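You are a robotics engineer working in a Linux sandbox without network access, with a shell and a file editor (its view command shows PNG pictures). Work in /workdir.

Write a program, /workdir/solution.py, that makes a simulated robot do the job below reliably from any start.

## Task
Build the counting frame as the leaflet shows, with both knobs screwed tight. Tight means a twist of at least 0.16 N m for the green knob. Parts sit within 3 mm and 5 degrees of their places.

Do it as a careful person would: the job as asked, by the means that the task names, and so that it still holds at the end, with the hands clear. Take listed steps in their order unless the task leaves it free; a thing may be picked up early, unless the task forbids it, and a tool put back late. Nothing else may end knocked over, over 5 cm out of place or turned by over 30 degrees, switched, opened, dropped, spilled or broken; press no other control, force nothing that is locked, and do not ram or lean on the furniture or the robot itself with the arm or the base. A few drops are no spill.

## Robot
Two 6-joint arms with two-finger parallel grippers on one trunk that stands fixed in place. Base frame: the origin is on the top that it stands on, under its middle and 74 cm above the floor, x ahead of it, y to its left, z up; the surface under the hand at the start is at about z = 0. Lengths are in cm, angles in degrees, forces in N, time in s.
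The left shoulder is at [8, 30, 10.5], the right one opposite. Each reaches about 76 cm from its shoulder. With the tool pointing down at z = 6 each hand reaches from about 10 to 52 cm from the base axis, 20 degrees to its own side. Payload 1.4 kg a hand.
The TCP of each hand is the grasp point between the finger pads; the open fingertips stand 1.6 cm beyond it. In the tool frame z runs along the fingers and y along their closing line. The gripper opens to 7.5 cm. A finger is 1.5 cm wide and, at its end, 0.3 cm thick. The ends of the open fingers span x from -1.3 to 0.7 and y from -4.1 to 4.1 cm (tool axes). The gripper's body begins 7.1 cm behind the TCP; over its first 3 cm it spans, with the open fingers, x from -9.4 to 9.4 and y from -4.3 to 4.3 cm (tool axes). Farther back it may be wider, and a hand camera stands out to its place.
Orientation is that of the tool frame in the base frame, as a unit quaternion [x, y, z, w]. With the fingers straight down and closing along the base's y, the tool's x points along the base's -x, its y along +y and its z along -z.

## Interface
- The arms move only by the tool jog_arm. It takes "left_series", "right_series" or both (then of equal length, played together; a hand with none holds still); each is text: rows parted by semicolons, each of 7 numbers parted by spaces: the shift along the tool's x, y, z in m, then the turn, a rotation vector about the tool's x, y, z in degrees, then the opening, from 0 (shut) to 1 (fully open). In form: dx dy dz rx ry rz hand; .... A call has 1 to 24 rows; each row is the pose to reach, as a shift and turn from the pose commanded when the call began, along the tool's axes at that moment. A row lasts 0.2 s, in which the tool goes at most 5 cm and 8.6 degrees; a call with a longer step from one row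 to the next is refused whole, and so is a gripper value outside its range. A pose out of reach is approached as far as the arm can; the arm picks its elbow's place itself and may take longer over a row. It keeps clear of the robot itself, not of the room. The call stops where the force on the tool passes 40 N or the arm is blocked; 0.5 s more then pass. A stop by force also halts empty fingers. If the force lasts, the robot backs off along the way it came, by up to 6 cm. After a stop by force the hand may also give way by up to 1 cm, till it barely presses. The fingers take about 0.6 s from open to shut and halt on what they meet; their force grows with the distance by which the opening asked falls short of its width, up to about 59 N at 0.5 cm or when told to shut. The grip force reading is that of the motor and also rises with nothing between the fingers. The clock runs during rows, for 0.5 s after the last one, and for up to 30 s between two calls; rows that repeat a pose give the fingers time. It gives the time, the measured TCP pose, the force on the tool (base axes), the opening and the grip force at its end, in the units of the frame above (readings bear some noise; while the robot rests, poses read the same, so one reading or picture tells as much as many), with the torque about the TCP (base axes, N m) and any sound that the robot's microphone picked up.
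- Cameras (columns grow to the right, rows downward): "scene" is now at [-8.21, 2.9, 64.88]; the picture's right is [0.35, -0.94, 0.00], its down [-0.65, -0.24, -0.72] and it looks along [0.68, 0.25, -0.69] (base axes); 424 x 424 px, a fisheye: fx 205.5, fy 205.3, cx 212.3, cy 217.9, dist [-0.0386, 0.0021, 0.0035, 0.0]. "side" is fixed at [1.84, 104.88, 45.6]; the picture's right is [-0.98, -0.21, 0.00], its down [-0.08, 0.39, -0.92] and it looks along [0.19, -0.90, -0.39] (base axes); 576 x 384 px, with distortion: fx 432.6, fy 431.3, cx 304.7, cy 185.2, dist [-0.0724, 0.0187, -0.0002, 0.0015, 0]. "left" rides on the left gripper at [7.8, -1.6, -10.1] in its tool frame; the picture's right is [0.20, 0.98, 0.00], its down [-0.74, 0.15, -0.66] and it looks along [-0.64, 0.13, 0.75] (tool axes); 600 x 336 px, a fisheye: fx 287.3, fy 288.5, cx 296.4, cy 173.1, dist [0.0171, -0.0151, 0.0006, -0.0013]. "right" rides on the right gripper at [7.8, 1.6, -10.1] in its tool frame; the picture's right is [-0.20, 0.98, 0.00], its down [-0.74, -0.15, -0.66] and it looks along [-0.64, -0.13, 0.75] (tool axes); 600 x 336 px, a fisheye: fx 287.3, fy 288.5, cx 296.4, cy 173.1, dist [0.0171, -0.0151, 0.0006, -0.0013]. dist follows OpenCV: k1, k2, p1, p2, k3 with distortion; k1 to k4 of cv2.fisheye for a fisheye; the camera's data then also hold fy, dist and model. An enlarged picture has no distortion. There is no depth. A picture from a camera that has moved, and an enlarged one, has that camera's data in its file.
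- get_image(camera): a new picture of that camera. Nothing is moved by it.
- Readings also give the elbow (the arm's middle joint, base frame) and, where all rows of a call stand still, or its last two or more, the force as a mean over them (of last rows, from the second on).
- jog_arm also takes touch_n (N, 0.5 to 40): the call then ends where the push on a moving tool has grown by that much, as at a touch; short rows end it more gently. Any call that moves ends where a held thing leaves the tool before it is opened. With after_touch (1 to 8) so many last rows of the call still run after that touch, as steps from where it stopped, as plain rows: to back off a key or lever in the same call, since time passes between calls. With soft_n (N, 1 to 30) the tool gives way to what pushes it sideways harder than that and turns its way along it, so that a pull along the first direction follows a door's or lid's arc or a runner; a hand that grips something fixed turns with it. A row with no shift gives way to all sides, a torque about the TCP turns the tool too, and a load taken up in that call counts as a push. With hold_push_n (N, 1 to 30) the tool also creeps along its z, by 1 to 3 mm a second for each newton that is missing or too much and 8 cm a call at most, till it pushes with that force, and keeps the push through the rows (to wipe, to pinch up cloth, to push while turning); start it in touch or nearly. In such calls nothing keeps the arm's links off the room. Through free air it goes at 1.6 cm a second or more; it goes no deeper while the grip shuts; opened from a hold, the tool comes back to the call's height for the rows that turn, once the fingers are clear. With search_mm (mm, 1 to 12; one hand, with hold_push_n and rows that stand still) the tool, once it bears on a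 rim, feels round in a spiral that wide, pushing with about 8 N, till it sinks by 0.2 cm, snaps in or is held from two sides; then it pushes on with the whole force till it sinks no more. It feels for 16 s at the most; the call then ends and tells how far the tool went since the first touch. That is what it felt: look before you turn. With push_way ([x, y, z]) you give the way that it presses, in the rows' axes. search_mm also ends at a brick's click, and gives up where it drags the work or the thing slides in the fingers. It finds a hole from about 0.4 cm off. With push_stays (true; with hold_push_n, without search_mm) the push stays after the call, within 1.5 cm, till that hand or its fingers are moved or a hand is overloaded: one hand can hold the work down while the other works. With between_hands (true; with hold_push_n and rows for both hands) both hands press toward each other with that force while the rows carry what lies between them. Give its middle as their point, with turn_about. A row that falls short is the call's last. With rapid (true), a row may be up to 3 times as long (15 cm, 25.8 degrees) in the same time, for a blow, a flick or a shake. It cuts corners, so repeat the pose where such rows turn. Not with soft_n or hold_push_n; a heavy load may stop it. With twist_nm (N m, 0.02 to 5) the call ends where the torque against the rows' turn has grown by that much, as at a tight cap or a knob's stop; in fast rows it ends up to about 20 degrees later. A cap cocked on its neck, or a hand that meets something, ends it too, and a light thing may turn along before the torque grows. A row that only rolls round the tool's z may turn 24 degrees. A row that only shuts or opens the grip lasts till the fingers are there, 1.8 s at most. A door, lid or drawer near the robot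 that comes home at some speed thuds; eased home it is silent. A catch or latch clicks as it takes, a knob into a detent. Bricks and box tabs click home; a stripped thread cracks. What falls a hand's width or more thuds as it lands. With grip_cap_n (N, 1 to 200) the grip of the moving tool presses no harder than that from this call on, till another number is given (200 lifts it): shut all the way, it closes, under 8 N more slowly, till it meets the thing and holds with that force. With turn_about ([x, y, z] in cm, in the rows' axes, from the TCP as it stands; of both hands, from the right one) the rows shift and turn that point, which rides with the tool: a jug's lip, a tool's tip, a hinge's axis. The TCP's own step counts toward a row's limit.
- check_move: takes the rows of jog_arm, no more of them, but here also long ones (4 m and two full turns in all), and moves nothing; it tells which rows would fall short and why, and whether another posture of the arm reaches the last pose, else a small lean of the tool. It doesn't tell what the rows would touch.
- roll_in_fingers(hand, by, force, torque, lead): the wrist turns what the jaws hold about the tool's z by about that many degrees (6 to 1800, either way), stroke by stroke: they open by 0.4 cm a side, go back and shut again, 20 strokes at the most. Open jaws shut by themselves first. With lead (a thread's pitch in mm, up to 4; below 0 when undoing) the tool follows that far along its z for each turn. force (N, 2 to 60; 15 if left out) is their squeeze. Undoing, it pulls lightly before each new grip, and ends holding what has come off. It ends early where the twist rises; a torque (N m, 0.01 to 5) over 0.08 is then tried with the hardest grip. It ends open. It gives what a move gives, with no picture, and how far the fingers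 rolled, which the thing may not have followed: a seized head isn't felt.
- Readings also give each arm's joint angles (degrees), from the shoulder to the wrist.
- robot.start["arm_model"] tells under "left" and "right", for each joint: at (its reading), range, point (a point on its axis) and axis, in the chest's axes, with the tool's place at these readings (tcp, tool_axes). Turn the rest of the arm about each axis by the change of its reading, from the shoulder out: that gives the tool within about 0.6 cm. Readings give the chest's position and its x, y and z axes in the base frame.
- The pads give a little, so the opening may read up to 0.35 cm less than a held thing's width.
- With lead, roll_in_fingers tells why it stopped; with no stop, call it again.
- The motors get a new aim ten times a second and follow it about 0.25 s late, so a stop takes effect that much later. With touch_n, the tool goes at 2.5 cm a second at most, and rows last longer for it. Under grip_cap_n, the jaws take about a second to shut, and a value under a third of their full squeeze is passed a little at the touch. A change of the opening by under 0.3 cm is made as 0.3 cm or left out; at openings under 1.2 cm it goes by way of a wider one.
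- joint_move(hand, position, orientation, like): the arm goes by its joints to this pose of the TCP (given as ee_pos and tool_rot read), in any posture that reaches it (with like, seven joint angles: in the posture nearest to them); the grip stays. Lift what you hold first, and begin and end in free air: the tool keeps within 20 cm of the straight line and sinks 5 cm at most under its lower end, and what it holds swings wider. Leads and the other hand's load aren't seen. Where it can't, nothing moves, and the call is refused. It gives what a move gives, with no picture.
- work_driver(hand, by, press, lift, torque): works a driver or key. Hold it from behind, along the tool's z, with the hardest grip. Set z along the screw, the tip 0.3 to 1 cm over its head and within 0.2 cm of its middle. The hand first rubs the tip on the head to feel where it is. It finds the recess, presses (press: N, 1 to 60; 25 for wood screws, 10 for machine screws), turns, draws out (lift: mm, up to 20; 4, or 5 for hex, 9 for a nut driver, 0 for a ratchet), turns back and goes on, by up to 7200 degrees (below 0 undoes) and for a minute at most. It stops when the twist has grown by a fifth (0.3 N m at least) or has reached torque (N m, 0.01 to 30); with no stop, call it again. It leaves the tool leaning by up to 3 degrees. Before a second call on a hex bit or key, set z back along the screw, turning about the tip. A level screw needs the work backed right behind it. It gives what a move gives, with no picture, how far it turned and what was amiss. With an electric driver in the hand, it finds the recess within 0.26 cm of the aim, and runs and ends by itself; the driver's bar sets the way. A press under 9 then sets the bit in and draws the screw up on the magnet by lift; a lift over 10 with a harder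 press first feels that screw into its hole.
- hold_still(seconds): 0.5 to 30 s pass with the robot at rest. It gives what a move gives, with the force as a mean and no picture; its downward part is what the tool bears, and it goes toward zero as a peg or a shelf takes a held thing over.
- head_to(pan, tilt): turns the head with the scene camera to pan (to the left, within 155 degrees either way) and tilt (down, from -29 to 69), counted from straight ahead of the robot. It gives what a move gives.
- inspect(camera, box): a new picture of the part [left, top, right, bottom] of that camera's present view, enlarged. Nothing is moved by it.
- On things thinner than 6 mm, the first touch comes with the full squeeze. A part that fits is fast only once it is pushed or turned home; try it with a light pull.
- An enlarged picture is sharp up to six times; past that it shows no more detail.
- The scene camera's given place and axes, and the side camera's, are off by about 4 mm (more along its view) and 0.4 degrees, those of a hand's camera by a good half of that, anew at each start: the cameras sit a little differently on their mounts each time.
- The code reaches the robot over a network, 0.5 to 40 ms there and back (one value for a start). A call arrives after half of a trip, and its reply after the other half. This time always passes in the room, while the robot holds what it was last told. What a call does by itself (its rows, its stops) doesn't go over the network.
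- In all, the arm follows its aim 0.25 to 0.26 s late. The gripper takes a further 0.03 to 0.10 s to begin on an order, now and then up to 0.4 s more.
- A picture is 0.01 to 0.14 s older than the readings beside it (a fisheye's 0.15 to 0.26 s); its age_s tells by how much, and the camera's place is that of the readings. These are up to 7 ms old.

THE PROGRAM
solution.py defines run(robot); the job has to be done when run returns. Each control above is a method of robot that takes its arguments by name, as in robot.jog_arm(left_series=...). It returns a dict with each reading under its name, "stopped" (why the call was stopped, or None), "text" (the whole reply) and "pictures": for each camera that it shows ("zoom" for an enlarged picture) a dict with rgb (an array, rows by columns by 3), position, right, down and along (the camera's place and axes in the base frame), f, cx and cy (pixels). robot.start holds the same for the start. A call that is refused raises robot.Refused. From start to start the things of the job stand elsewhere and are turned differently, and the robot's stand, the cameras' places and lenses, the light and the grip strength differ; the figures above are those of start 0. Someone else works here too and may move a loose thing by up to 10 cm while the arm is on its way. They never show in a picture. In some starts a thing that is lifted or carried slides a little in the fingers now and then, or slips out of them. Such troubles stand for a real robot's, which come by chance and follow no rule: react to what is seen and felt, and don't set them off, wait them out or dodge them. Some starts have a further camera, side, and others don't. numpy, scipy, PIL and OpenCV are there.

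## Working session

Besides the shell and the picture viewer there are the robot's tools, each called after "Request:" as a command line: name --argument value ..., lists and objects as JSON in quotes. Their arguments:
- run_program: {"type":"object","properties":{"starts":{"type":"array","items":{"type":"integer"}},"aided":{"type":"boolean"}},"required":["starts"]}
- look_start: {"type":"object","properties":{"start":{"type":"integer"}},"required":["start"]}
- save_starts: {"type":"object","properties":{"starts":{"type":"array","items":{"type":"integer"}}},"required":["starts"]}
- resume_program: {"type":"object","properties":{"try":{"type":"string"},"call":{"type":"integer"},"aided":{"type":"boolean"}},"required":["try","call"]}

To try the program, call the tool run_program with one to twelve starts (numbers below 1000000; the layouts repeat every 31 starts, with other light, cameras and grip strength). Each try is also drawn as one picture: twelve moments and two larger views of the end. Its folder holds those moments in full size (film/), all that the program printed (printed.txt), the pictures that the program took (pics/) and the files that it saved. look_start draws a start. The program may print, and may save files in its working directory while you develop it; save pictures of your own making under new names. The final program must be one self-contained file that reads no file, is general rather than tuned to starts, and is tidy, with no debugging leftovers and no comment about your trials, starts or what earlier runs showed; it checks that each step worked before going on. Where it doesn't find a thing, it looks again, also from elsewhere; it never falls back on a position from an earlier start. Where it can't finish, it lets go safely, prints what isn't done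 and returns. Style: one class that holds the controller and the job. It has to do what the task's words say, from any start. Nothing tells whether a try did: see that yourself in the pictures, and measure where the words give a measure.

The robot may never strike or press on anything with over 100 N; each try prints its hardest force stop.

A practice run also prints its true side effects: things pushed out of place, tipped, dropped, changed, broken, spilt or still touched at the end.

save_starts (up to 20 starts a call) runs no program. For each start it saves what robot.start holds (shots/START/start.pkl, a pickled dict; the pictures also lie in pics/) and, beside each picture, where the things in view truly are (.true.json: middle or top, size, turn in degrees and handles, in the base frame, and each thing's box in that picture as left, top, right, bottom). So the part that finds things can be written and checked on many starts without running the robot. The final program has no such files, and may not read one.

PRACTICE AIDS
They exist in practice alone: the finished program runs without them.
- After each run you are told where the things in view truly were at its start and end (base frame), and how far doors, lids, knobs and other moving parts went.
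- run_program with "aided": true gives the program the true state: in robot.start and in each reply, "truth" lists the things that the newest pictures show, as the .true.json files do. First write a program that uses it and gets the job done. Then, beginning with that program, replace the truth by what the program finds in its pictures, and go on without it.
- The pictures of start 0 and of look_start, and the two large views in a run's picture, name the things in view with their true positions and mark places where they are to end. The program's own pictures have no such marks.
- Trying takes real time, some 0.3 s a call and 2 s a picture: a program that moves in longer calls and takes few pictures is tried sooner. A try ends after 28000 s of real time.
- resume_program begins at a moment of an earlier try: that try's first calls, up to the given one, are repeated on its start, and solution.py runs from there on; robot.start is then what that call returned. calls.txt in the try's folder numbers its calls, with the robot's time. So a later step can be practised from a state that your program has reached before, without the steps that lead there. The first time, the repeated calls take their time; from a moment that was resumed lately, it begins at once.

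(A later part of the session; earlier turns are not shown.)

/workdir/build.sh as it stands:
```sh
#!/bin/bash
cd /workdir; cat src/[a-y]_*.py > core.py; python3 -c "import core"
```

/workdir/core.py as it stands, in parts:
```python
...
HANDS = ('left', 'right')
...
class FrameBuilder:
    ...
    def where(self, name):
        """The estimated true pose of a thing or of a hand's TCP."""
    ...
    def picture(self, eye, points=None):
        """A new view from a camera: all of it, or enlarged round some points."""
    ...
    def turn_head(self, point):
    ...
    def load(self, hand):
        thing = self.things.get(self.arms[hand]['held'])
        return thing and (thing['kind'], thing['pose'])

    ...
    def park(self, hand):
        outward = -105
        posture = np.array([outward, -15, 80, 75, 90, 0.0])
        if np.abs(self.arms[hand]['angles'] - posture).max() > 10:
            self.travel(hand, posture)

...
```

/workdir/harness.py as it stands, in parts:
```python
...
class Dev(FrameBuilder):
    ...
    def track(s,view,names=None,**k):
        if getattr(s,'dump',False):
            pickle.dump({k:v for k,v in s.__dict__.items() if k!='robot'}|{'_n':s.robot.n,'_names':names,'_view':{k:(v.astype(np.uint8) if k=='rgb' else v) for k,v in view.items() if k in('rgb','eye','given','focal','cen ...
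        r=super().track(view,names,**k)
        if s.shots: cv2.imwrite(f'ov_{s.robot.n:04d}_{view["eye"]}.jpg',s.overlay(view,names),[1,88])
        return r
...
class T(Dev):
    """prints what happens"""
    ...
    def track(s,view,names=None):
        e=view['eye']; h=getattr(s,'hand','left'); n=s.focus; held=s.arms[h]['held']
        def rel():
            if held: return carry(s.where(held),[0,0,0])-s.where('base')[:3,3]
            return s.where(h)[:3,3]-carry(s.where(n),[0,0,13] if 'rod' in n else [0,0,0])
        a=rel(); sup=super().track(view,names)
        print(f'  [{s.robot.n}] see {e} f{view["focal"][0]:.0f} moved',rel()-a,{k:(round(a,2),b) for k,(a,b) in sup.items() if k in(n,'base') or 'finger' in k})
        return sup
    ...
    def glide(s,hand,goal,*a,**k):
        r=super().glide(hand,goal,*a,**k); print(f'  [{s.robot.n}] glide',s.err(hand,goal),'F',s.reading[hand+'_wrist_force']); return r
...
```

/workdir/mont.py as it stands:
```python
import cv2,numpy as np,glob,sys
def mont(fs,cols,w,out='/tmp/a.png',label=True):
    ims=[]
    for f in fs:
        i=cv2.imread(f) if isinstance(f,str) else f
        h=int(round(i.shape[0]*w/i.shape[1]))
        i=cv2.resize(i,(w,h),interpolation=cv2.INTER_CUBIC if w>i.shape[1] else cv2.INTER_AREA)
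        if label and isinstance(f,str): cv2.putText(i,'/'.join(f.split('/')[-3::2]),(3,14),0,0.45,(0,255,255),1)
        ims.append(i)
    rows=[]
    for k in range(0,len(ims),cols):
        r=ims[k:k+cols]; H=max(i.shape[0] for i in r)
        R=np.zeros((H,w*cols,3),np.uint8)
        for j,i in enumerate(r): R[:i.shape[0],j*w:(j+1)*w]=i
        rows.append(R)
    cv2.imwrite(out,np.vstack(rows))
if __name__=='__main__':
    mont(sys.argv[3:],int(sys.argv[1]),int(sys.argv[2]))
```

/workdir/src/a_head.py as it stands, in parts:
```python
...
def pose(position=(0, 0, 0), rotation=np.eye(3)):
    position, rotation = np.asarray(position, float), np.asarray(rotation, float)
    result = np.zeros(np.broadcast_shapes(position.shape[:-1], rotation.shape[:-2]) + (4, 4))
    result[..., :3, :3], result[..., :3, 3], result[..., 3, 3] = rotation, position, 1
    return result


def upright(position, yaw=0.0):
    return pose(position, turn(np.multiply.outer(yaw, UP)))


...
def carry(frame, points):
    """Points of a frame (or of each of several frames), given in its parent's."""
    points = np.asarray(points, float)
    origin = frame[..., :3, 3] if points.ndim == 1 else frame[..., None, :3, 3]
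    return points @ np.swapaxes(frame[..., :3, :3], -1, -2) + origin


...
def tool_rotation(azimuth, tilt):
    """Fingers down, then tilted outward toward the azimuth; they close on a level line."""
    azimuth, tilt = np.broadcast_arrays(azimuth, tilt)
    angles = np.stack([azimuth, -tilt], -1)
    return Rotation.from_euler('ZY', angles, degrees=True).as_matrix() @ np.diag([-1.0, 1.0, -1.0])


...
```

View /tmp/a.png

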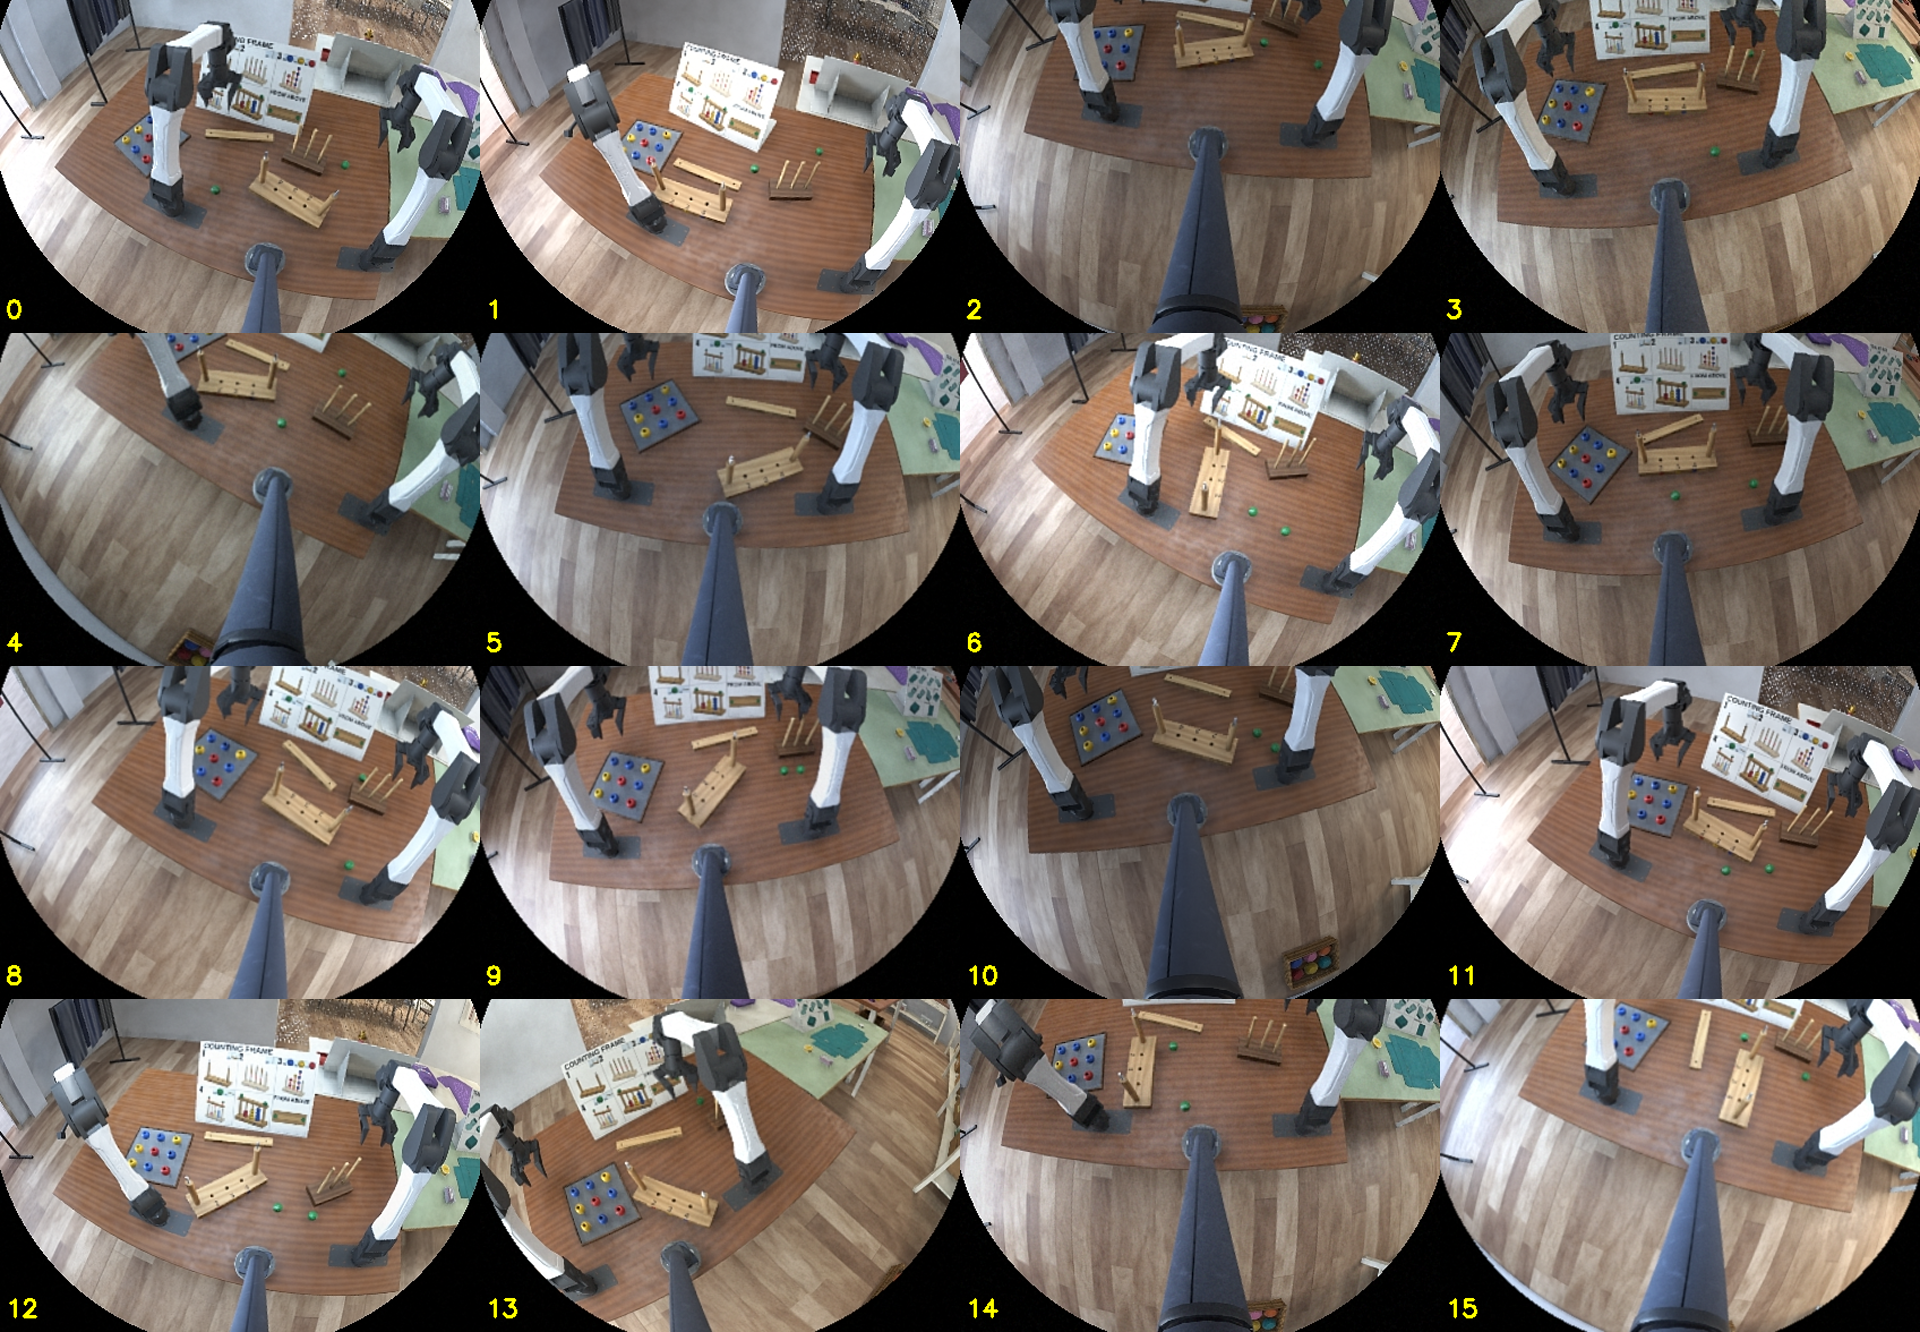

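View /tmp/b.png

```text
The path /tmp/b.png does not exist. Please provide a valid path.
```

```bash
cd /workdir; cp solution.py t22_knob.py; cat > solution.py <<'E'
import sys; sys.path.insert(0,'/workdir')
from harness import *
def run(robot):
    d=T(robot); d.shots=False; t=time.time()
    for h in HANDS:
        d.track(d.picture(h),[h+' finger+',h+' finger-'])
        p=d.where(h)[:3,3]
        d.glide(h,pose([p[0],p[1],18],tool_rotation(0,8)),1.5,0)
        d.glide(h,pose([p[0],p[1],24],tool_rotation(0,22)),1.5,0)
        d.park(h)
    d.turn_head([35,5,0])
    pics=[]
    class R:
        def __getattr__(s,n):
            def f(**k):
                r=getattr(link,n)(**k); pics.append(list(r['pictures'].values())[0]); return r
            return f
    link=d.robot; d.robot=R()
    d.picture('scene')
    for x in (12,42):
        for y in (-35,5,45):
            d.picture('scene',np.array([[x+a,y+b,0] for a in(-17,17) for b in(-22,22)]))
    d.robot=link
    tr=link.truth
    b=[t_ for t_ in robot.start['truth']+tr if 'base' in t_['name']][0]
    d.robot=R(); d.picture('scene',carry(upright([*b['centre'][:2],0],b['yaw']),[[x,y,2] for x in(-12,12) for y in(-4,4)])); d.robot=link
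    st={k:v for k,v in d.__dict__.items() if k!='robot'}
    pickle.dump(dict(pics=pics,state=st,truths=[robot.start['truth']]+[r.get('truth') for _,_,_,r in link.log]),open('survey.pkl','wb'))
    print([p['rgb'].shape for p in pics],[round(p['f']) for p in pics],d.where('left')[:3,3],time.time()-t)
E
./build.sh
```

```text
(no output)
```

Request:
run_program --starts '[1,3]' --aided true

```text
start 1: the program crashed; ended at 0 s after 1 calls; force stops 0; side effects: none; picture: runs/020_start1/film.png
truly, at the start (base frame, cm): counting frame base middle [17.5, 23.6, 9.3], turned -86.0 degrees; wooden rod middle [31.4, 0.6, 8.5], turned -74.0 degrees; wooden rod middle [32.7, -3.7, 8.5], turned -74.0 degrees; wooden rod middle [33.9, -8.0, 8.5], turned -74.0 degrees; red wooden bead middle [30.5, 50.5, 1.8], turned -85.0 degrees; red wooden bead middle [24.7, 43.5, 1.8], turned -85.0 degrees; yellow wooden bead middle [23.6, 56.3, 1.8], turned -85.0 degrees; yellow wooden bead middle [37.5, 44.7, 1.8], turned -85.0 degrees; blue wooden bead middle [24.2, 49.9, 1.8], turned -85.0 degrees; blue wooden bead middle [31.1, 44.1, 1.8], turned -85.0 degrees; blue wooden bead middle [36.3, 57.5, 1.8], turned -85.0 degrees; blue wooden bead middle [36.9, 51.1, 1.8], turned -85.0 degrees; top rail middle [28.5, 23.9, 0.9], turned 89.0 degrees; green knob middle [52.2, -11.1, 1.2], turned 126.0 degrees; green knob middle [36.6, 9.9, 1.2], turned -61.0 degrees; wooden bead tray middle [30.5, 50.5, 0.6], turned -85.0 degrees
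truly, at the end (base frame, cm): counting frame base middle [17.5, 23.6, 9.3], turned -86.0 degrees; wooden rod middle [31.4, 0.6, 8.5], turned -74.0 degrees; wooden rod middle [32.7, -3.7, 8.5], turned -74.0 degrees; wooden rod middle [33.9, -8.0, 8.5], turned -74.0 degrees; red wooden bead middle [30.5, 50.5, 1.8], turned -85.0 degrees; red wooden bead middle [24.7, 43.5, 1.8], turned -85.0 degrees; yellow wooden bead middle [23.6, 56.3, 1.8], turned -85.0 degrees; yellow wooden bead middle [37.5, 44.7, 1.8], turned -85.0 degrees; blue wooden bead middle [24.2, 49.9, 1.8], turned -85.0 degrees; blue wooden bead middle [31.1, 44.1, 1.8], turned -85.0 degrees; blue wooden bead middle [36.3, 57.5, 1.8], turned -85.0 degrees; blue wooden bead middle [36.9, 51.1, 1.8], turned -85.0 degrees; top rail middle [28.5, 23.9, 0.9], turned 89.0 degrees; green knob middle [52.2, -11.1, 1.2], turned 126.0 degrees; green knob middle [36.6, 9.9, 1.2], turned -61.0 degrees; wooden bead tray middle [30.5, 50.5, 0.6], turned -85.0 degrees
Traceback (most recent call last):
  File "solution.py", line 6, in run
    d.track(d.picture(h),[h+' finger+',h+' finger-'])
    ~~~~~~~^^^^^^^^^^^^^^^^^^^^^^^^^^^^^^^^^^^^^^^^^^
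  File "/workdir/harness.py", line 74, in track
    a=rel(); sup=super().track(view,names)
  File "/workdir/harness.py", line 73, in rel
    return s.where(h)[:3,3]-carry(s.where(n),[0,0,13] if 'rod' in n else [0,0,0])
                                  ~~~~~~~^^^
  File "/workdir/core.py", line 248, in where
    thing = self.things[name]
            ~~~~~~~~~~~^^^^^^
KeyError: 'base'

start 3: the program crashed; ended at 0 s after 1 calls; force stops 0; side effects: none; picture: runs/020_start3/film.png
truly, at the start (base frame, cm): counting frame base middle [29.0, -3.1, 9.3], turned -96.0 degrees; wooden rod middle [34.9, -23.3, 8.5], turned -111.0 degrees; wooden rod middle [33.2, -27.5, 8.5], turned -111.0 degrees; wooden rod middle [32.0, -32.0, 8.5], turned -112.0 degrees; red wooden bead middle [32.4, 29.9, 1.8], turned -107.0 degrees; red wooden bead middle [24.5, 25.6, 1.8], turned -107.0 degrees; yellow wooden bead middle [28.2, 37.8, 1.8], turned -107.0 degrees; yellow wooden bead middle [36.7, 21.9, 1.8], turned -107.0 degrees; yellow wooden bead middle [34.3, 36.0, 1.8], turned -107.0 degrees; blue wooden bead middle [26.3, 31.7, 1.8], turned -107.0 degrees; blue wooden bead middle [30.6, 23.7, 1.8], turned -107.0 degrees; blue wooden bead middle [40.4, 34.1, 1.8], turned -107.0 degrees; blue wooden bead middle [38.6, 28.0, 1.8], turned -107.0 degrees; top rail middle [41.5, -2.8, 0.9], turned -88.0 degrees; green knob middle [10.9, -14.1, 1.2], turned 178.0 degrees; green knob middle [45.0, -36.3, 1.2], turned 166.0 degrees
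truly, at the end (base frame, cm): counting frame base middle [29.0, -3.1, 9.3], turned -96.0 degrees; wooden rod middle [34.9, -23.3, 8.5], turned -111.0 degrees; wooden rod middle [33.2, -27.5, 8.5], turned -111.0 degrees; wooden rod middle [32.0, -32.0, 8.5], turned -112.0 degrees; red wooden bead middle [32.4, 29.9, 1.8], turned -107.0 degrees; red wooden bead middle [24.5, 25.6, 1.8], turned -107.0 degrees; yellow wooden bead middle [28.2, 37.8, 1.8], turned -107.0 degrees; yellow wooden bead middle [36.7, 21.9, 1.8], turned -107.0 degrees; yellow wooden bead middle [34.3, 36.0, 1.8], turned -107.0 degrees; blue wooden bead middle [26.3, 31.7, 1.8], turned -107.0 degrees; blue wooden bead middle [30.6, 23.7, 1.8], turned -107.0 degrees; blue wooden bead middle [40.4, 34.1, 1.8], turned -107.0 degrees; blue wooden bead middle [38.6, 28.0, 1.8], turned -107.0 degrees; top rail middle [41.5, -2.8, 0.9], turned -88.0 degrees; green knob middle [10.9, -14.1, 1.2], turned 178.0 degrees; green knob middle [45.0, -36.3, 1.2], turned 166.0 degrees
Traceback (most recent call last):
  File "solution.py", line 6, in run
    d.track(d.picture(h),[h+' finger+',h+' finger-'])
    ~~~~~~~^^^^^^^^^^^^^^^^^^^^^^^^^^^^^^^^^^^^^^^^^^
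  File "/workdir/harness.py", line 74, in track
    a=rel(); sup=super().track(view,names)
  File "/workdir/harness.py", line 73, in rel
    return s.where(h)[:3,3]-carry(s.where(n),[0,0,13] if 'rod' in n else [0,0,0])
                                  ~~~~~~~^^^
  File "/workdir/core.py", line 248, in where
    thing = self.things[name]
            ~~~~~~~~~~~^^^^^^
KeyError: 'base'
```

```bash
cd /workdir; sed -i 's/d=T(robot); d.shots=False/d=Dev(robot); d.shots=False/' solution.py
```

```text
(no output)
```

Request:
run_program --starts '[1,3,4,9,13,16,17,28]' --aided true

```text
start 1: the program crashed; ended at 0 s after 1 calls; force stops 0; side effects: none; picture: runs/021_start1/film.png
truly, at the start (base frame, cm): counting frame base middle [17.5, 23.6, 9.3], turned -86.0 degrees; wooden rod middle [31.4, 0.6, 8.5], turned -74.0 degrees; wooden rod middle [32.7, -3.7, 8.5], turned -74.0 degrees; wooden rod middle [33.9, -8.0, 8.5], turned -74.0 degrees; red wooden bead middle [30.5, 50.5, 1.8], turned -85.0 degrees; red wooden bead middle [24.7, 43.5, 1.8], turned -85.0 degrees; yellow wooden bead middle [23.6, 56.3, 1.8], turned -85.0 degrees; yellow wooden bead middle [37.5, 44.7, 1.8], turned -85.0 degrees; blue wooden bead middle [24.2, 49.9, 1.8], turned -85.0 degrees; blue wooden bead middle [31.1, 44.1, 1.8], turned -85.0 degrees; blue wooden bead middle [36.3, 57.5, 1.8], turned -85.0 degrees; blue wooden bead middle [36.9, 51.1, 1.8], turned -85.0 degrees; top rail middle [28.5, 23.9, 0.9], turned 89.0 degrees; green knob middle [52.2, -11.1, 1.2], turned 126.0 degrees; green knob middle [36.6, 9.9, 1.2], turned -61.0 degrees; wooden bead tray middle [30.5, 50.5, 0.6], turned -85.0 degrees
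truly, at the end (base frame, cm): counting frame base middle [17.5, 23.6, 9.3], turned -86.0 degrees; wooden rod middle [31.4, 0.6, 8.5], turned -74.0 degrees; wooden rod middle [32.7, -3.7, 8.5], turned -74.0 degrees; wooden rod middle [33.9, -8.0, 8.5], turned -74.0 degrees; red wooden bead middle [30.5, 50.5, 1.8], turned -85.0 degrees; red wooden bead middle [24.7, 43.5, 1.8], turned -85.0 degrees; yellow wooden bead middle [23.6, 56.3, 1.8], turned -85.0 degrees; yellow wooden bead middle [37.5, 44.7, 1.8], turned -85.0 degrees; blue wooden bead middle [24.2, 49.9, 1.8], turned -85.0 degrees; blue wooden bead middle [31.1, 44.1, 1.8], turned -85.0 degrees; blue wooden bead middle [36.3, 57.5, 1.8], turned -85.0 degrees; blue wooden bead middle [36.9, 51.1, 1.8], turned -85.0 degrees; top rail middle [28.5, 23.9, 0.9], turned 89.0 degrees; green knob middle [52.2, -11.1, 1.2], turned 126.0 degrees; green knob middle [36.6, 9.9, 1.2], turned -61.0 degrees; wooden bead tray middle [30.5, 50.5, 0.6], turned -85.0 degrees
Traceback (most recent call last):
  File "solution.py", line 8, in run
    d.glide(h,pose([p[0],p[1],18],tool_rotation(0,8)),1.5,0)
    ~~~~~~~^^^^^^^^^^^^^^^^^^^^^^^^^^^^^^^^^^^^^^^^^^^^^^^^^
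  File "/workdir/core.py", line 480, in glide
    return self.follow(hand, self.line(hand, goal, step), rest, **options)
                             ~~~~~~~~~^^^^^^^^^^^^^^^^^^
  File "/workdir/core.py", line 476, in line
    raise Trouble(f'the {hand} hand cannot reach {goal[:3, 3].round(1)}')
core.Trouble: the left hand cannot reach [18.7 63.1 18. ]

start 3: the program ran to its end; ended at 17 s after 16 calls; force stops 0; side effects: none; picture: runs/021_start3/film.png
truly, at the start (base frame, cm): counting frame base middle [29.0, -3.1, 9.3], turned -96.0 degrees; wooden rod middle [34.9, -23.3, 8.5], turned -111.0 degrees; wooden rod middle [33.2, -27.5, 8.5], turned -111.0 degrees; wooden rod middle [32.0, -32.0, 8.5], turned -112.0 degrees; red wooden bead middle [32.4, 29.9, 1.8], turned -107.0 degrees; red wooden bead middle [24.5, 25.6, 1.8], turned -107.0 degrees; yellow wooden bead middle [28.2, 37.8, 1.8], turned -107.0 degrees; yellow wooden bead middle [36.7, 21.9, 1.8], turned -107.0 degrees; yellow wooden bead middle [34.3, 36.0, 1.8], turned -107.0 degrees; blue wooden bead middle [26.3, 31.7, 1.8], turned -107.0 degrees; blue wooden bead middle [30.6, 23.7, 1.8], turned -107.0 degrees; blue wooden bead middle [40.4, 34.1, 1.8], turned -107.0 degrees; blue wooden bead middle [38.6, 28.0, 1.8], turned -107.0 degrees; top rail middle [41.5, -2.8, 0.9], turned -88.0 degrees; green knob middle [10.9, -14.1, 1.2], turned 178.0 degrees; green knob middle [45.0, -36.3, 1.2], turned 166.0 degrees
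truly, at the end (base frame, cm): counting frame base middle [29.0, -3.1, 9.3], turned -96.0 degrees; wooden rod middle [34.9, -23.3, 8.5], turned -111.0 degrees; wooden rod middle [33.2, -27.5, 8.5], turned -111.0 degrees; wooden rod middle [32.0, -32.0, 8.5], turned -112.0 degrees; red wooden bead middle [32.4, 29.9, 1.8], turned -107.0 degrees; red wooden bead middle [24.5, 25.6, 1.8], turned -107.0 degrees; yellow wooden bead middle [28.2, 37.8, 1.8], turned -107.0 degrees; yellow wooden bead middle [36.7, 21.9, 1.8], turned -107.0 degrees; yellow wooden bead middle [34.3, 36.0, 1.8], turned -107.0 degrees; blue wooden bead middle [26.3, 31.7, 1.8], turned -107.0 degrees; blue wooden bead middle [30.6, 23.7, 1.8], turned -107.0 degrees; blue wooden bead middle [40.4, 34.1, 1.8], turned -107.0 degrees; blue wooden bead middle [38.6, 28.0, 1.8], turned -107.0 degrees; top rail middle [41.5, -2.8, 0.9], turned -88.0 degrees; green knob middle [10.9, -14.1, 1.2], turned 178.0 degrees; green knob middle [45.0, -36.3, 1.2], turned 166.0 degrees
[(424, 424, 3), (424, 424, 3), (424, 424, 3), (424, 424, 3), (424, 424, 3), (424, 424, 3), (424, 424, 3), (424, 424, 3)] [206, 383, 417, 328, 495, 528, 443, 921] [-0.87 56.01 30.44] 13.85897707939148

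start 4: the program crashed; ended at 0 s after 1 calls; force stops 0; side effects: none; picture: runs/021_start4/film.png
truly, at the start (base frame, cm): counting frame base middle [22.4, 23.7, 9.3], turned -68.0 degrees; wooden rod middle [27.9, -3.4, 8.5], turned -91.0 degrees; wooden rod middle [27.8, -7.9, 8.5], turned -91.0 degrees; wooden rod middle [27.8, -12.4, 8.5], turned -91.0 degrees; red wooden bead middle [35.0, 53.8, 1.8], turned -112.0 degrees; red wooden bead middle [26.6, 50.3, 1.8], turned -112.0 degrees; yellow wooden bead middle [31.5, 62.2, 1.8], turned -112.0 degrees; yellow wooden bead middle [38.4, 45.5, 1.8], turned -112.0 degrees; yellow wooden bead middle [37.4, 59.7, 1.8], turned -112.0 degrees; blue wooden bead middle [29.0, 56.3, 1.8], turned -112.0 degrees; blue wooden bead middle [32.5, 47.9, 1.8], turned -112.0 degrees; blue wooden bead middle [43.3, 57.3, 1.8], turned -112.0 degrees; blue wooden bead middle [40.9, 51.4, 1.8], turned -112.0 degrees; top rail middle [37.2, 24.8, 0.9], turned -89.0 degrees; green knob middle [47.0, -4.5, 1.2], turned -169.0 degrees; green knob middle [18.0, 6.2, 1.2], turned -38.0 degrees
truly, at the end (base frame, cm): counting frame base middle [22.4, 23.7, 9.3], turned -68.0 degrees; wooden rod middle [27.9, -3.4, 8.5], turned -91.0 degrees; wooden rod middle [27.8, -7.9, 8.5], turned -91.0 degrees; wooden rod middle [27.8, -12.4, 8.5], turned -91.0 degrees; red wooden bead middle [35.0, 53.8, 1.8], turned -112.0 degrees; red wooden bead middle [26.6, 50.3, 1.8], turned -112.0 degrees; yellow wooden bead middle [31.5, 62.2, 1.8], turned -112.0 degrees; yellow wooden bead middle [38.4, 45.5, 1.8], turned -112.0 degrees; yellow wooden bead middle [37.4, 59.7, 1.8], turned -112.0 degrees; blue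 wooden bead middle [29.0, 56.3, 1.8], turned -112.0 degrees; blue wooden bead middle [32.5, 47.9, 1.8], turned -112.0 degrees; blue wooden bead middle [43.3, 57.3, 1.8], turned -112.0 degrees; blue wooden bead middle [40.9, 51.4, 1.8], turned -112.0 degrees; top rail middle [37.2, 24.8, 0.9], turned -89.0 degrees; green knob middle [47.0, -4.5, 1.2], turned -169.0 degrees; green knob middle [18.0, 6.2, 1.2], turned -38.0 degrees
Traceback (most recent call last):
  File "solution.py", line 8, in run
    d.glide(h,pose([p[0],p[1],18],tool_rotation(0,8)),1.5,0)
    ~~~~~~~^^^^^^^^^^^^^^^^^^^^^^^^^^^^^^^^^^^^^^^^^^^^^^^^^
  File "/workdir/core.py", line 480, in glide
    return self.follow(hand, self.line(hand, goal, step), rest, **options)
                             ~~~~~~~~~^^^^^^^^^^^^^^^^^^
  File "/workdir/core.py", line 476, in line
    raise Trouble(f'the {hand} hand cannot reach {goal[:3, 3].round(1)}')
core.Trouble: the left hand cannot reach [18.6 62.8 18. ]

start 9: the program ran to its end; ended at 17 s after 16 calls; force stops 0; side effects: none; picture: runs/021_start9/film.png
truly, at the start (base frame, cm): counting frame base middle [21.9, -2.6, 9.3], turned 138.0 degrees; wooden rod middle [35.3, -27.9, 8.5], turned -88.0 degrees; wooden rod middle [35.9, -32.3, 8.5], turned -84.0 degrees; wooden rod middle [35.3, -36.9, 8.5], turned -88.0 degrees; red wooden bead middle [27.5, 26.7, 1.8], turned -109.0 degrees; red wooden bead middle [19.4, 22.8, 1.8], turned -109.0 degrees; yellow wooden bead middle [23.5, 34.9, 1.8], turned -109.0 degrees; yellow wooden bead middle [31.5, 18.6, 1.8], turned -109.0 degrees; yellow wooden bead middle [29.6, 32.8, 1.8], turned -109.0 degrees; blue wooden bead middle [21.4, 28.8, 1.8], turned -109.0 degrees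; blue wooden bead middle [25.4, 20.7, 1.8], turned -109.0 degrees; blue wooden bead middle [35.6, 30.7, 1.8], turned -109.0 degrees; blue wooden bead middle [33.5, 24.7, 1.8], turned -109.0 degrees; top rail middle [41.8, -8.6, 0.9], turned 102.0 degrees; green knob middle [26.2, -26.0, 1.2], turned 131.0 degrees; green knob middle [26.0, -31.8, 1.2], turned -166.0 degrees
truly, at the end (base frame, cm): counting frame base middle [21.9, -2.6, 9.3], turned 138.0 degrees; wooden rod middle [35.3, -27.9, 8.5], turned -88.0 degrees; wooden rod middle [35.9, -32.3, 8.5], turned -84.0 degrees; wooden rod middle [35.3, -36.9, 8.5], turned -88.0 degrees; red wooden bead middle [27.5, 26.7, 1.8], turned -109.0 degrees; red wooden bead middle [19.4, 22.8, 1.8], turned -109.0 degrees; yellow wooden bead middle [23.5, 34.9, 1.8], turned -109.0 degrees; yellow wooden bead middle [31.5, 18.6, 1.8], turned -109.0 degrees; yellow wooden bead middle [29.6, 32.8, 1.8], turned -109.0 degrees; blue wooden bead middle [21.4, 28.8, 1.8], turned -109.0 degrees; blue wooden bead middle [25.4, 20.7, 1.8], turned -109.0 degrees; blue wooden bead middle [35.6, 30.7, 1.8], turned -109.0 degrees; blue wooden bead middle [33.5, 24.7, 1.8], turned -109.0 degrees; top rail middle [41.8, -8.6, 0.9], turned 102.0 degrees; green knob middle [26.2, -26.0, 1.2], turned 131.0 degrees; green knob middle [26.0, -31.8, 1.2], turned -166.0 degrees
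[(424, 424, 3), (424, 424, 3), (424, 424, 3), (424, 424, 3), (424, 424, 3), (424, 424, 3), (424, 424, 3), (424, 424, 3)] [206, 368, 414, 323, 499, 533, 448, 980] [-0.85 56.03 30.42] 13.954054117202759

start 13: the program ran to its end; ended at 20 s after 19 calls; force stops 0; side effects: none; picture: runs/021_start13/film.png
truly, at the start (base frame, cm): counting frame base middle [15.1, -8.0, 9.3], turned -146.0 degrees; wooden rod middle [31.9, -36.1, 8.5], turned -90.0 degrees; wooden rod middle [31.9, -40.6, 8.5], turned -90.0 degrees; wooden rod middle [31.9, -45.1, 8.5], turned -90.0 degrees; red wooden bead middle [28.0, 13.6, 1.8], turned -93.0 degrees; red wooden bead middle [21.3, 7.5, 1.8], turned -93.0 degrees; yellow wooden bead middle [22.0, 20.3, 1.8], turned -93.0 degrees; yellow wooden bead middle [34.1, 6.9, 1.8], turned -93.0 degrees; yellow wooden bead middle [28.4, 20.0, 1.8], turned -93.0 degrees; blue wooden bead middle [21.6, 13.9, 1.8], turned -93.0 degrees; blue wooden bead middle [27.7, 7.2, 1.8], turned -93.0 degrees; blue wooden bead middle [34.7, 19.7, 1.8], turned -93.0 degrees; blue wooden bead middle [34.4, 13.3, 1.8], turned -93.0 degrees; top rail middle [39.6, -12.4, 0.9], turned 71.0 degrees; green knob middle [13.5, -37.5, 1.2], turned 124.0 degrees; green knob middle [43.3, -36.8, 1.2], turned 162.0 degrees
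truly, at the end (base frame, cm): counting frame base middle [15.1, -8.0, 9.3], turned -146.0 degrees; wooden rod middle [31.9, -36.1, 8.5], turned -90.0 degrees; wooden rod middle [31.9, -40.6, 8.5], turned -90.0 degrees; wooden rod middle [31.9, -45.1, 8.5], turned -90.0 degrees; red wooden bead middle [28.0, 13.6, 1.8], turned -93.0 degrees; red wooden bead middle [21.3, 7.5, 1.8], turned -93.0 degrees; yellow wooden bead middle [22.0, 20.3, 1.8], turned -93.0 degrees; yellow wooden bead middle [34.1, 6.9, 1.8], turned -93.0 degrees; yellow wooden bead middle [28.4, 20.0, 1.8], turned -93.0 degrees; blue wooden bead middle [21.6, 13.9, 1.8], turned -93.0 degrees; blue wooden bead middle [27.7, 7.2, 1.8], turned -93.0 degrees; blue wooden bead middle [34.7, 19.7, 1.8], turned -93.0 degrees; blue wooden bead middle [34.4, 13.3, 1.8], turned -93.0 degrees; top rail middle [39.6, -12.4, 0.9], turned 71.0 degrees; green knob middle [13.5, -37.5, 1.2], turned 124.0 degrees; green knob middle [43.3, -36.8, 1.2], turned 162.0 degrees
[(424, 424, 3), (424, 424, 3), (424, 424, 3), (424, 424, 3), (424, 424, 3), (424, 424, 3), (424, 424, 3), (424, 424, 3)] [206, 326, 383, 355, 473, 550, 492, 755] [-0.93 56.   30.35] 20.60401701927185

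start 16: the program ran to its end; ended at 20 s after 19 calls; force stops 0; side effects: none; picture: runs/021_start16/film.png
truly, at the start (base frame, cm): counting frame base middle [28.1, -16.9, 9.3], turned -3.0 degrees; wooden rod middle [30.9, -39.0, 8.5], turned -89.0 degrees; wooden rod middle [31.0, -43.5, 8.5], turned -89.0 degrees; wooden rod middle [31.0, -47.9, 8.5], turned -89.0 degrees; red wooden bead middle [22.0, 6.2, 1.8], turned -81.0 degrees; red wooden bead middle [16.7, -1.1, 1.8], turned -81.0 degrees; yellow wooden bead middle [14.7, 11.5, 1.8], turned -81.0 degrees; yellow wooden bead middle [29.3, 0.9, 1.8], turned -81.0 degrees; yellow wooden bead middle [21.0, 12.5, 1.8], turned -81.0 degrees; blue wooden bead middle [15.7, 5.2, 1.8], turned -81.0 degrees; blue wooden bead middle [23.0, -0.1, 1.8], turned -81.0 degrees; blue wooden bead middle [27.3, 13.5, 1.8], turned -81.0 degrees; blue wooden bead middle [28.3, 7.2, 1.8], turned -81.0 degrees; top rail middle [40.8, -36.7, 0.9], turned -97.0 degrees; green knob middle [51.2, -40.6, 1.2], turned 12.0 degrees; green knob middle [15.8, -25.4, 1.2], turned 102.0 degrees
truly, at the end (base frame, cm): counting frame base middle [28.1, -16.9, 9.3], turned -3.0 degrees; wooden rod middle [30.9, -39.0, 8.5], turned -89.0 degrees; wooden rod middle [31.0, -43.5, 8.5], turned -89.0 degrees; wooden rod middle [31.0, -47.9, 8.5], turned -89.0 degrees; red wooden bead middle [22.0, 6.2, 1.8], turned -81.0 degrees; red wooden bead middle [16.7, -1.1, 1.8], turned -81.0 degrees; yellow wooden bead middle [14.7, 11.5, 1.8], turned -81.0 degrees; yellow wooden bead middle [29.3, 0.9, 1.8], turned -81.0 degrees; yellow wooden bead middle [21.0, 12.5, 1.8], turned -81.0 degrees; blue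 wooden bead middle [15.7, 5.2, 1.8], turned -81.0 degrees; blue wooden bead middle [23.0, -0.1, 1.8], turned -81.0 degrees; blue wooden bead middle [27.3, 13.5, 1.8], turned -81.0 degrees; blue wooden bead middle [28.3, 7.2, 1.8], turned -81.0 degrees; top rail middle [40.8, -36.7, 0.9], turned -97.0 degrees; green knob middle [51.2, -40.6, 1.2], turned 12.0 degrees; green knob middle [15.8, -25.4, 1.2], turned 102.0 degrees
[(424, 424, 3), (424, 424, 3), (424, 424, 3), (424, 424, 3), (424, 424, 3), (424, 424, 3), (424, 424, 3), (424, 424, 3)] [206, 325, 391, 339, 487, 562, 489, 872] [-0.95 55.97 30.42] 20.011931896209717

start 17: the program ran to its end; ended at 17 s after 16 calls; force stops 0; side effects: none; picture: runs/021_start17/film.png
truly, at the start (base frame, cm): counting frame base middle [10.0, -13.4, 9.3], turned 180.0 degrees; wooden rod middle [38.9, -22.5, 8.5], turned -111.0 degrees; wooden rod middle [37.3, -26.7, 8.5], turned -111.0 degrees; wooden rod middle [35.6, -30.9, 8.5], turned -111.0 degrees; red wooden bead middle [35.2, 35.4, 1.8], turned -113.0 degrees; red wooden bead middle [26.8, 32.0, 1.8], turned -113.0 degrees; yellow wooden bead middle [31.8, 43.8, 1.8], turned -113.0 degrees; yellow wooden bead middle [38.5, 27.0, 1.8], turned -113.0 degrees; yellow wooden bead middle [37.7, 41.3, 1.8], turned -113.0 degrees; blue wooden bead middle [29.3, 37.9, 1.8], turned -113.0 degrees; blue wooden bead middle [32.6, 29.5, 1.8], turned -113.0 degrees; blue wooden bead middle [43.6, 38.7, 1.8], turned -113.0 degrees; blue wooden bead middle [41.0, 32.8, 1.8], turned -113.0 degrees; top rail middle [28.2, -5.2, 0.9], turned -83.0 degrees; green knob middle [40.0, 7.4, 1.2], turned -59.0 degrees; green knob middle [18.0, -26.9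, 1.2], turned -146.0 degrees
truly, at the end (base frame, cm): counting frame base middle [10.0, -13.4, 9.3], turned 180.0 degrees; wooden rod middle [38.9, -22.5, 8.5], turned -111.0 degrees; wooden rod middle [37.3, -26.7, 8.5], turned -111.0 degrees; wooden rod middle [35.6, -30.9, 8.5], turned -111.0 degrees; red wooden bead middle [35.2, 35.4, 1.8], turned -113.0 degrees; red wooden bead middle [26.8, 32.0, 1.8], turned -113.0 degrees; yellow wooden bead middle [31.8, 43.8, 1.8], turned -113.0 degrees; yellow wooden bead middle [38.5, 27.0, 1.8], turned -113.0 degrees; yellow wooden bead middle [37.7, 41.3, 1.8], turned -113.0 degrees; blue wooden bead middle [29.3, 37.9, 1.8], turned -113.0 degrees; blue wooden bead middle [32.6, 29.5, 1.8], turned -113.0 degrees; blue wooden bead middle [43.6, 38.7, 1.8], turned -113.0 degrees; blue wooden bead middle [41.0, 32.8, 1.8], turned -113.0 degrees; top rail middle [28.2, -5.2, 0.9], turned -83.0 degrees; green knob middle [40.0, 7.4, 1.2], turned -59.0 degrees; green knob middle [18.0, -26.9, 1.2], turned -146.0 degrees
[(424, 424, 3), (424, 424, 3), (424, 424, 3), (424, 424, 3), (424, 424, 3), (424, 424, 3), (424, 424, 3), (424, 424, 3)] [206, 333, 397, 320, 501, 559, 482, 706] [-1.05 55.97 30.55] 17.473145484924316

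start 28: the program crashed; ended at 0 s after 1 calls; force stops 0; side effects: none; picture: runs/021_start28/film.png
truly, at the start (base frame, cm): counting frame base middle [14.3, 13.8, 9.3], turned 6.0 degrees; wooden rod middle [43.5, 8.6, 8.5], turned -106.0 degrees; wooden rod middle [42.3, 4.3, 8.5], turned -106.0 degrees; wooden rod middle [41.1, -0.1, 8.5], turned -106.0 degrees; red wooden bead middle [29.8, 52.9, 1.8], turned -106.0 degrees; red wooden bead middle [21.9, 48.4, 1.8], turned -106.0 degrees; yellow wooden bead middle [25.3, 60.8, 1.8], turned -106.0 degrees; yellow wooden bead middle [34.2, 45.0, 1.8], turned -106.0 degrees; yellow wooden bead middle [31.5, 59.0, 1.8], turned -106.0 degrees; blue wooden bead middle [23.6, 54.6, 1.8], turned -106.0 degrees; blue wooden bead middle [28.1, 46.7, 1.8], turned -106.0 degrees; blue wooden bead middle [37.7, 57.3, 1.8], turned -106.0 degrees; blue wooden bead middle [35.9, 51.2, 1.8], turned -106.0 degrees; top rail middle [33.3, 33.4, 0.9], turned -180.0 degrees; green knob middle [34.6, 16.3, 1.2], turned -16.0 degrees; green knob middle [46.0, 23.5, 1.2], turned 43.0 degrees
truly, at the end (base frame, cm): counting frame base middle [14.3, 13.8, 9.3], turned 6.0 degrees; wooden rod middle [43.5, 8.6, 8.5], turned -106.0 degrees; wooden rod middle [42.3, 4.3, 8.5], turned -106.0 degrees; wooden rod middle [41.1, -0.1, 8.5], turned -106.0 degrees; red wooden bead middle [29.8, 52.9, 1.8], turned -106.0 degrees; red wooden bead middle [21.9, 48.4, 1.8], turned -106.0 degrees; yellow wooden bead middle [25.3, 60.8, 1.8], turned -106.0 degrees; yellow wooden bead middle [34.2, 45.0, 1.8], turned -106.0 degrees; yellow wooden bead middle [31.5, 59.0, 1.8], turned -106.0 degrees; blue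 wooden bead middle [23.6, 54.6, 1.8], turned -106.0 degrees; blue wooden bead middle [28.1, 46.7, 1.8], turned -106.0 degrees; blue wooden bead middle [37.7, 57.3, 1.8], turned -106.0 degrees; blue wooden bead middle [35.9, 51.2, 1.8], turned -106.0 degrees; top rail middle [33.3, 33.4, 0.9], turned -180.0 degrees; green knob middle [34.6, 16.3, 1.2], turned -16.0 degrees; green knob middle [46.0, 23.5, 1.2], turned 43.0 degrees
Traceback (most recent call last):
  File "solution.py", line 8, in run
    d.glide(h,pose([p[0],p[1],18],tool_rotation(0,8)),1.5,0)
    ~~~~~~~^^^^^^^^^^^^^^^^^^^^^^^^^^^^^^^^^^^^^^^^^^^^^^^^^
  File "/workdir/core.py", line 480, in glide
    return self.follow(hand, self.line(hand, goal, step), rest, **options)
                             ~~~~~~~~~^^^^^^^^^^^^^^^^^^
  File "/workdir/core.py", line 476, in line
    raise Trouble(f'the {hand} hand cannot reach {goal[:3, 3].round(1)}')
core.Trouble: the left hand cannot reach [18.7 63.  18. ]
```

```bash
cd /workdir; python3 - <<'E'
import pickle,cv2
from mont import mont
ims=[]
for s in (13,16):
    d=pickle.load(open(f'runs/021_start{s}/survey.pkl','rb'))
    ims+=[p['rgb'][:,:,::-1].copy() for p in d['pics']]
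mont(ims,4,470)
E
```

```text
(no output)
```

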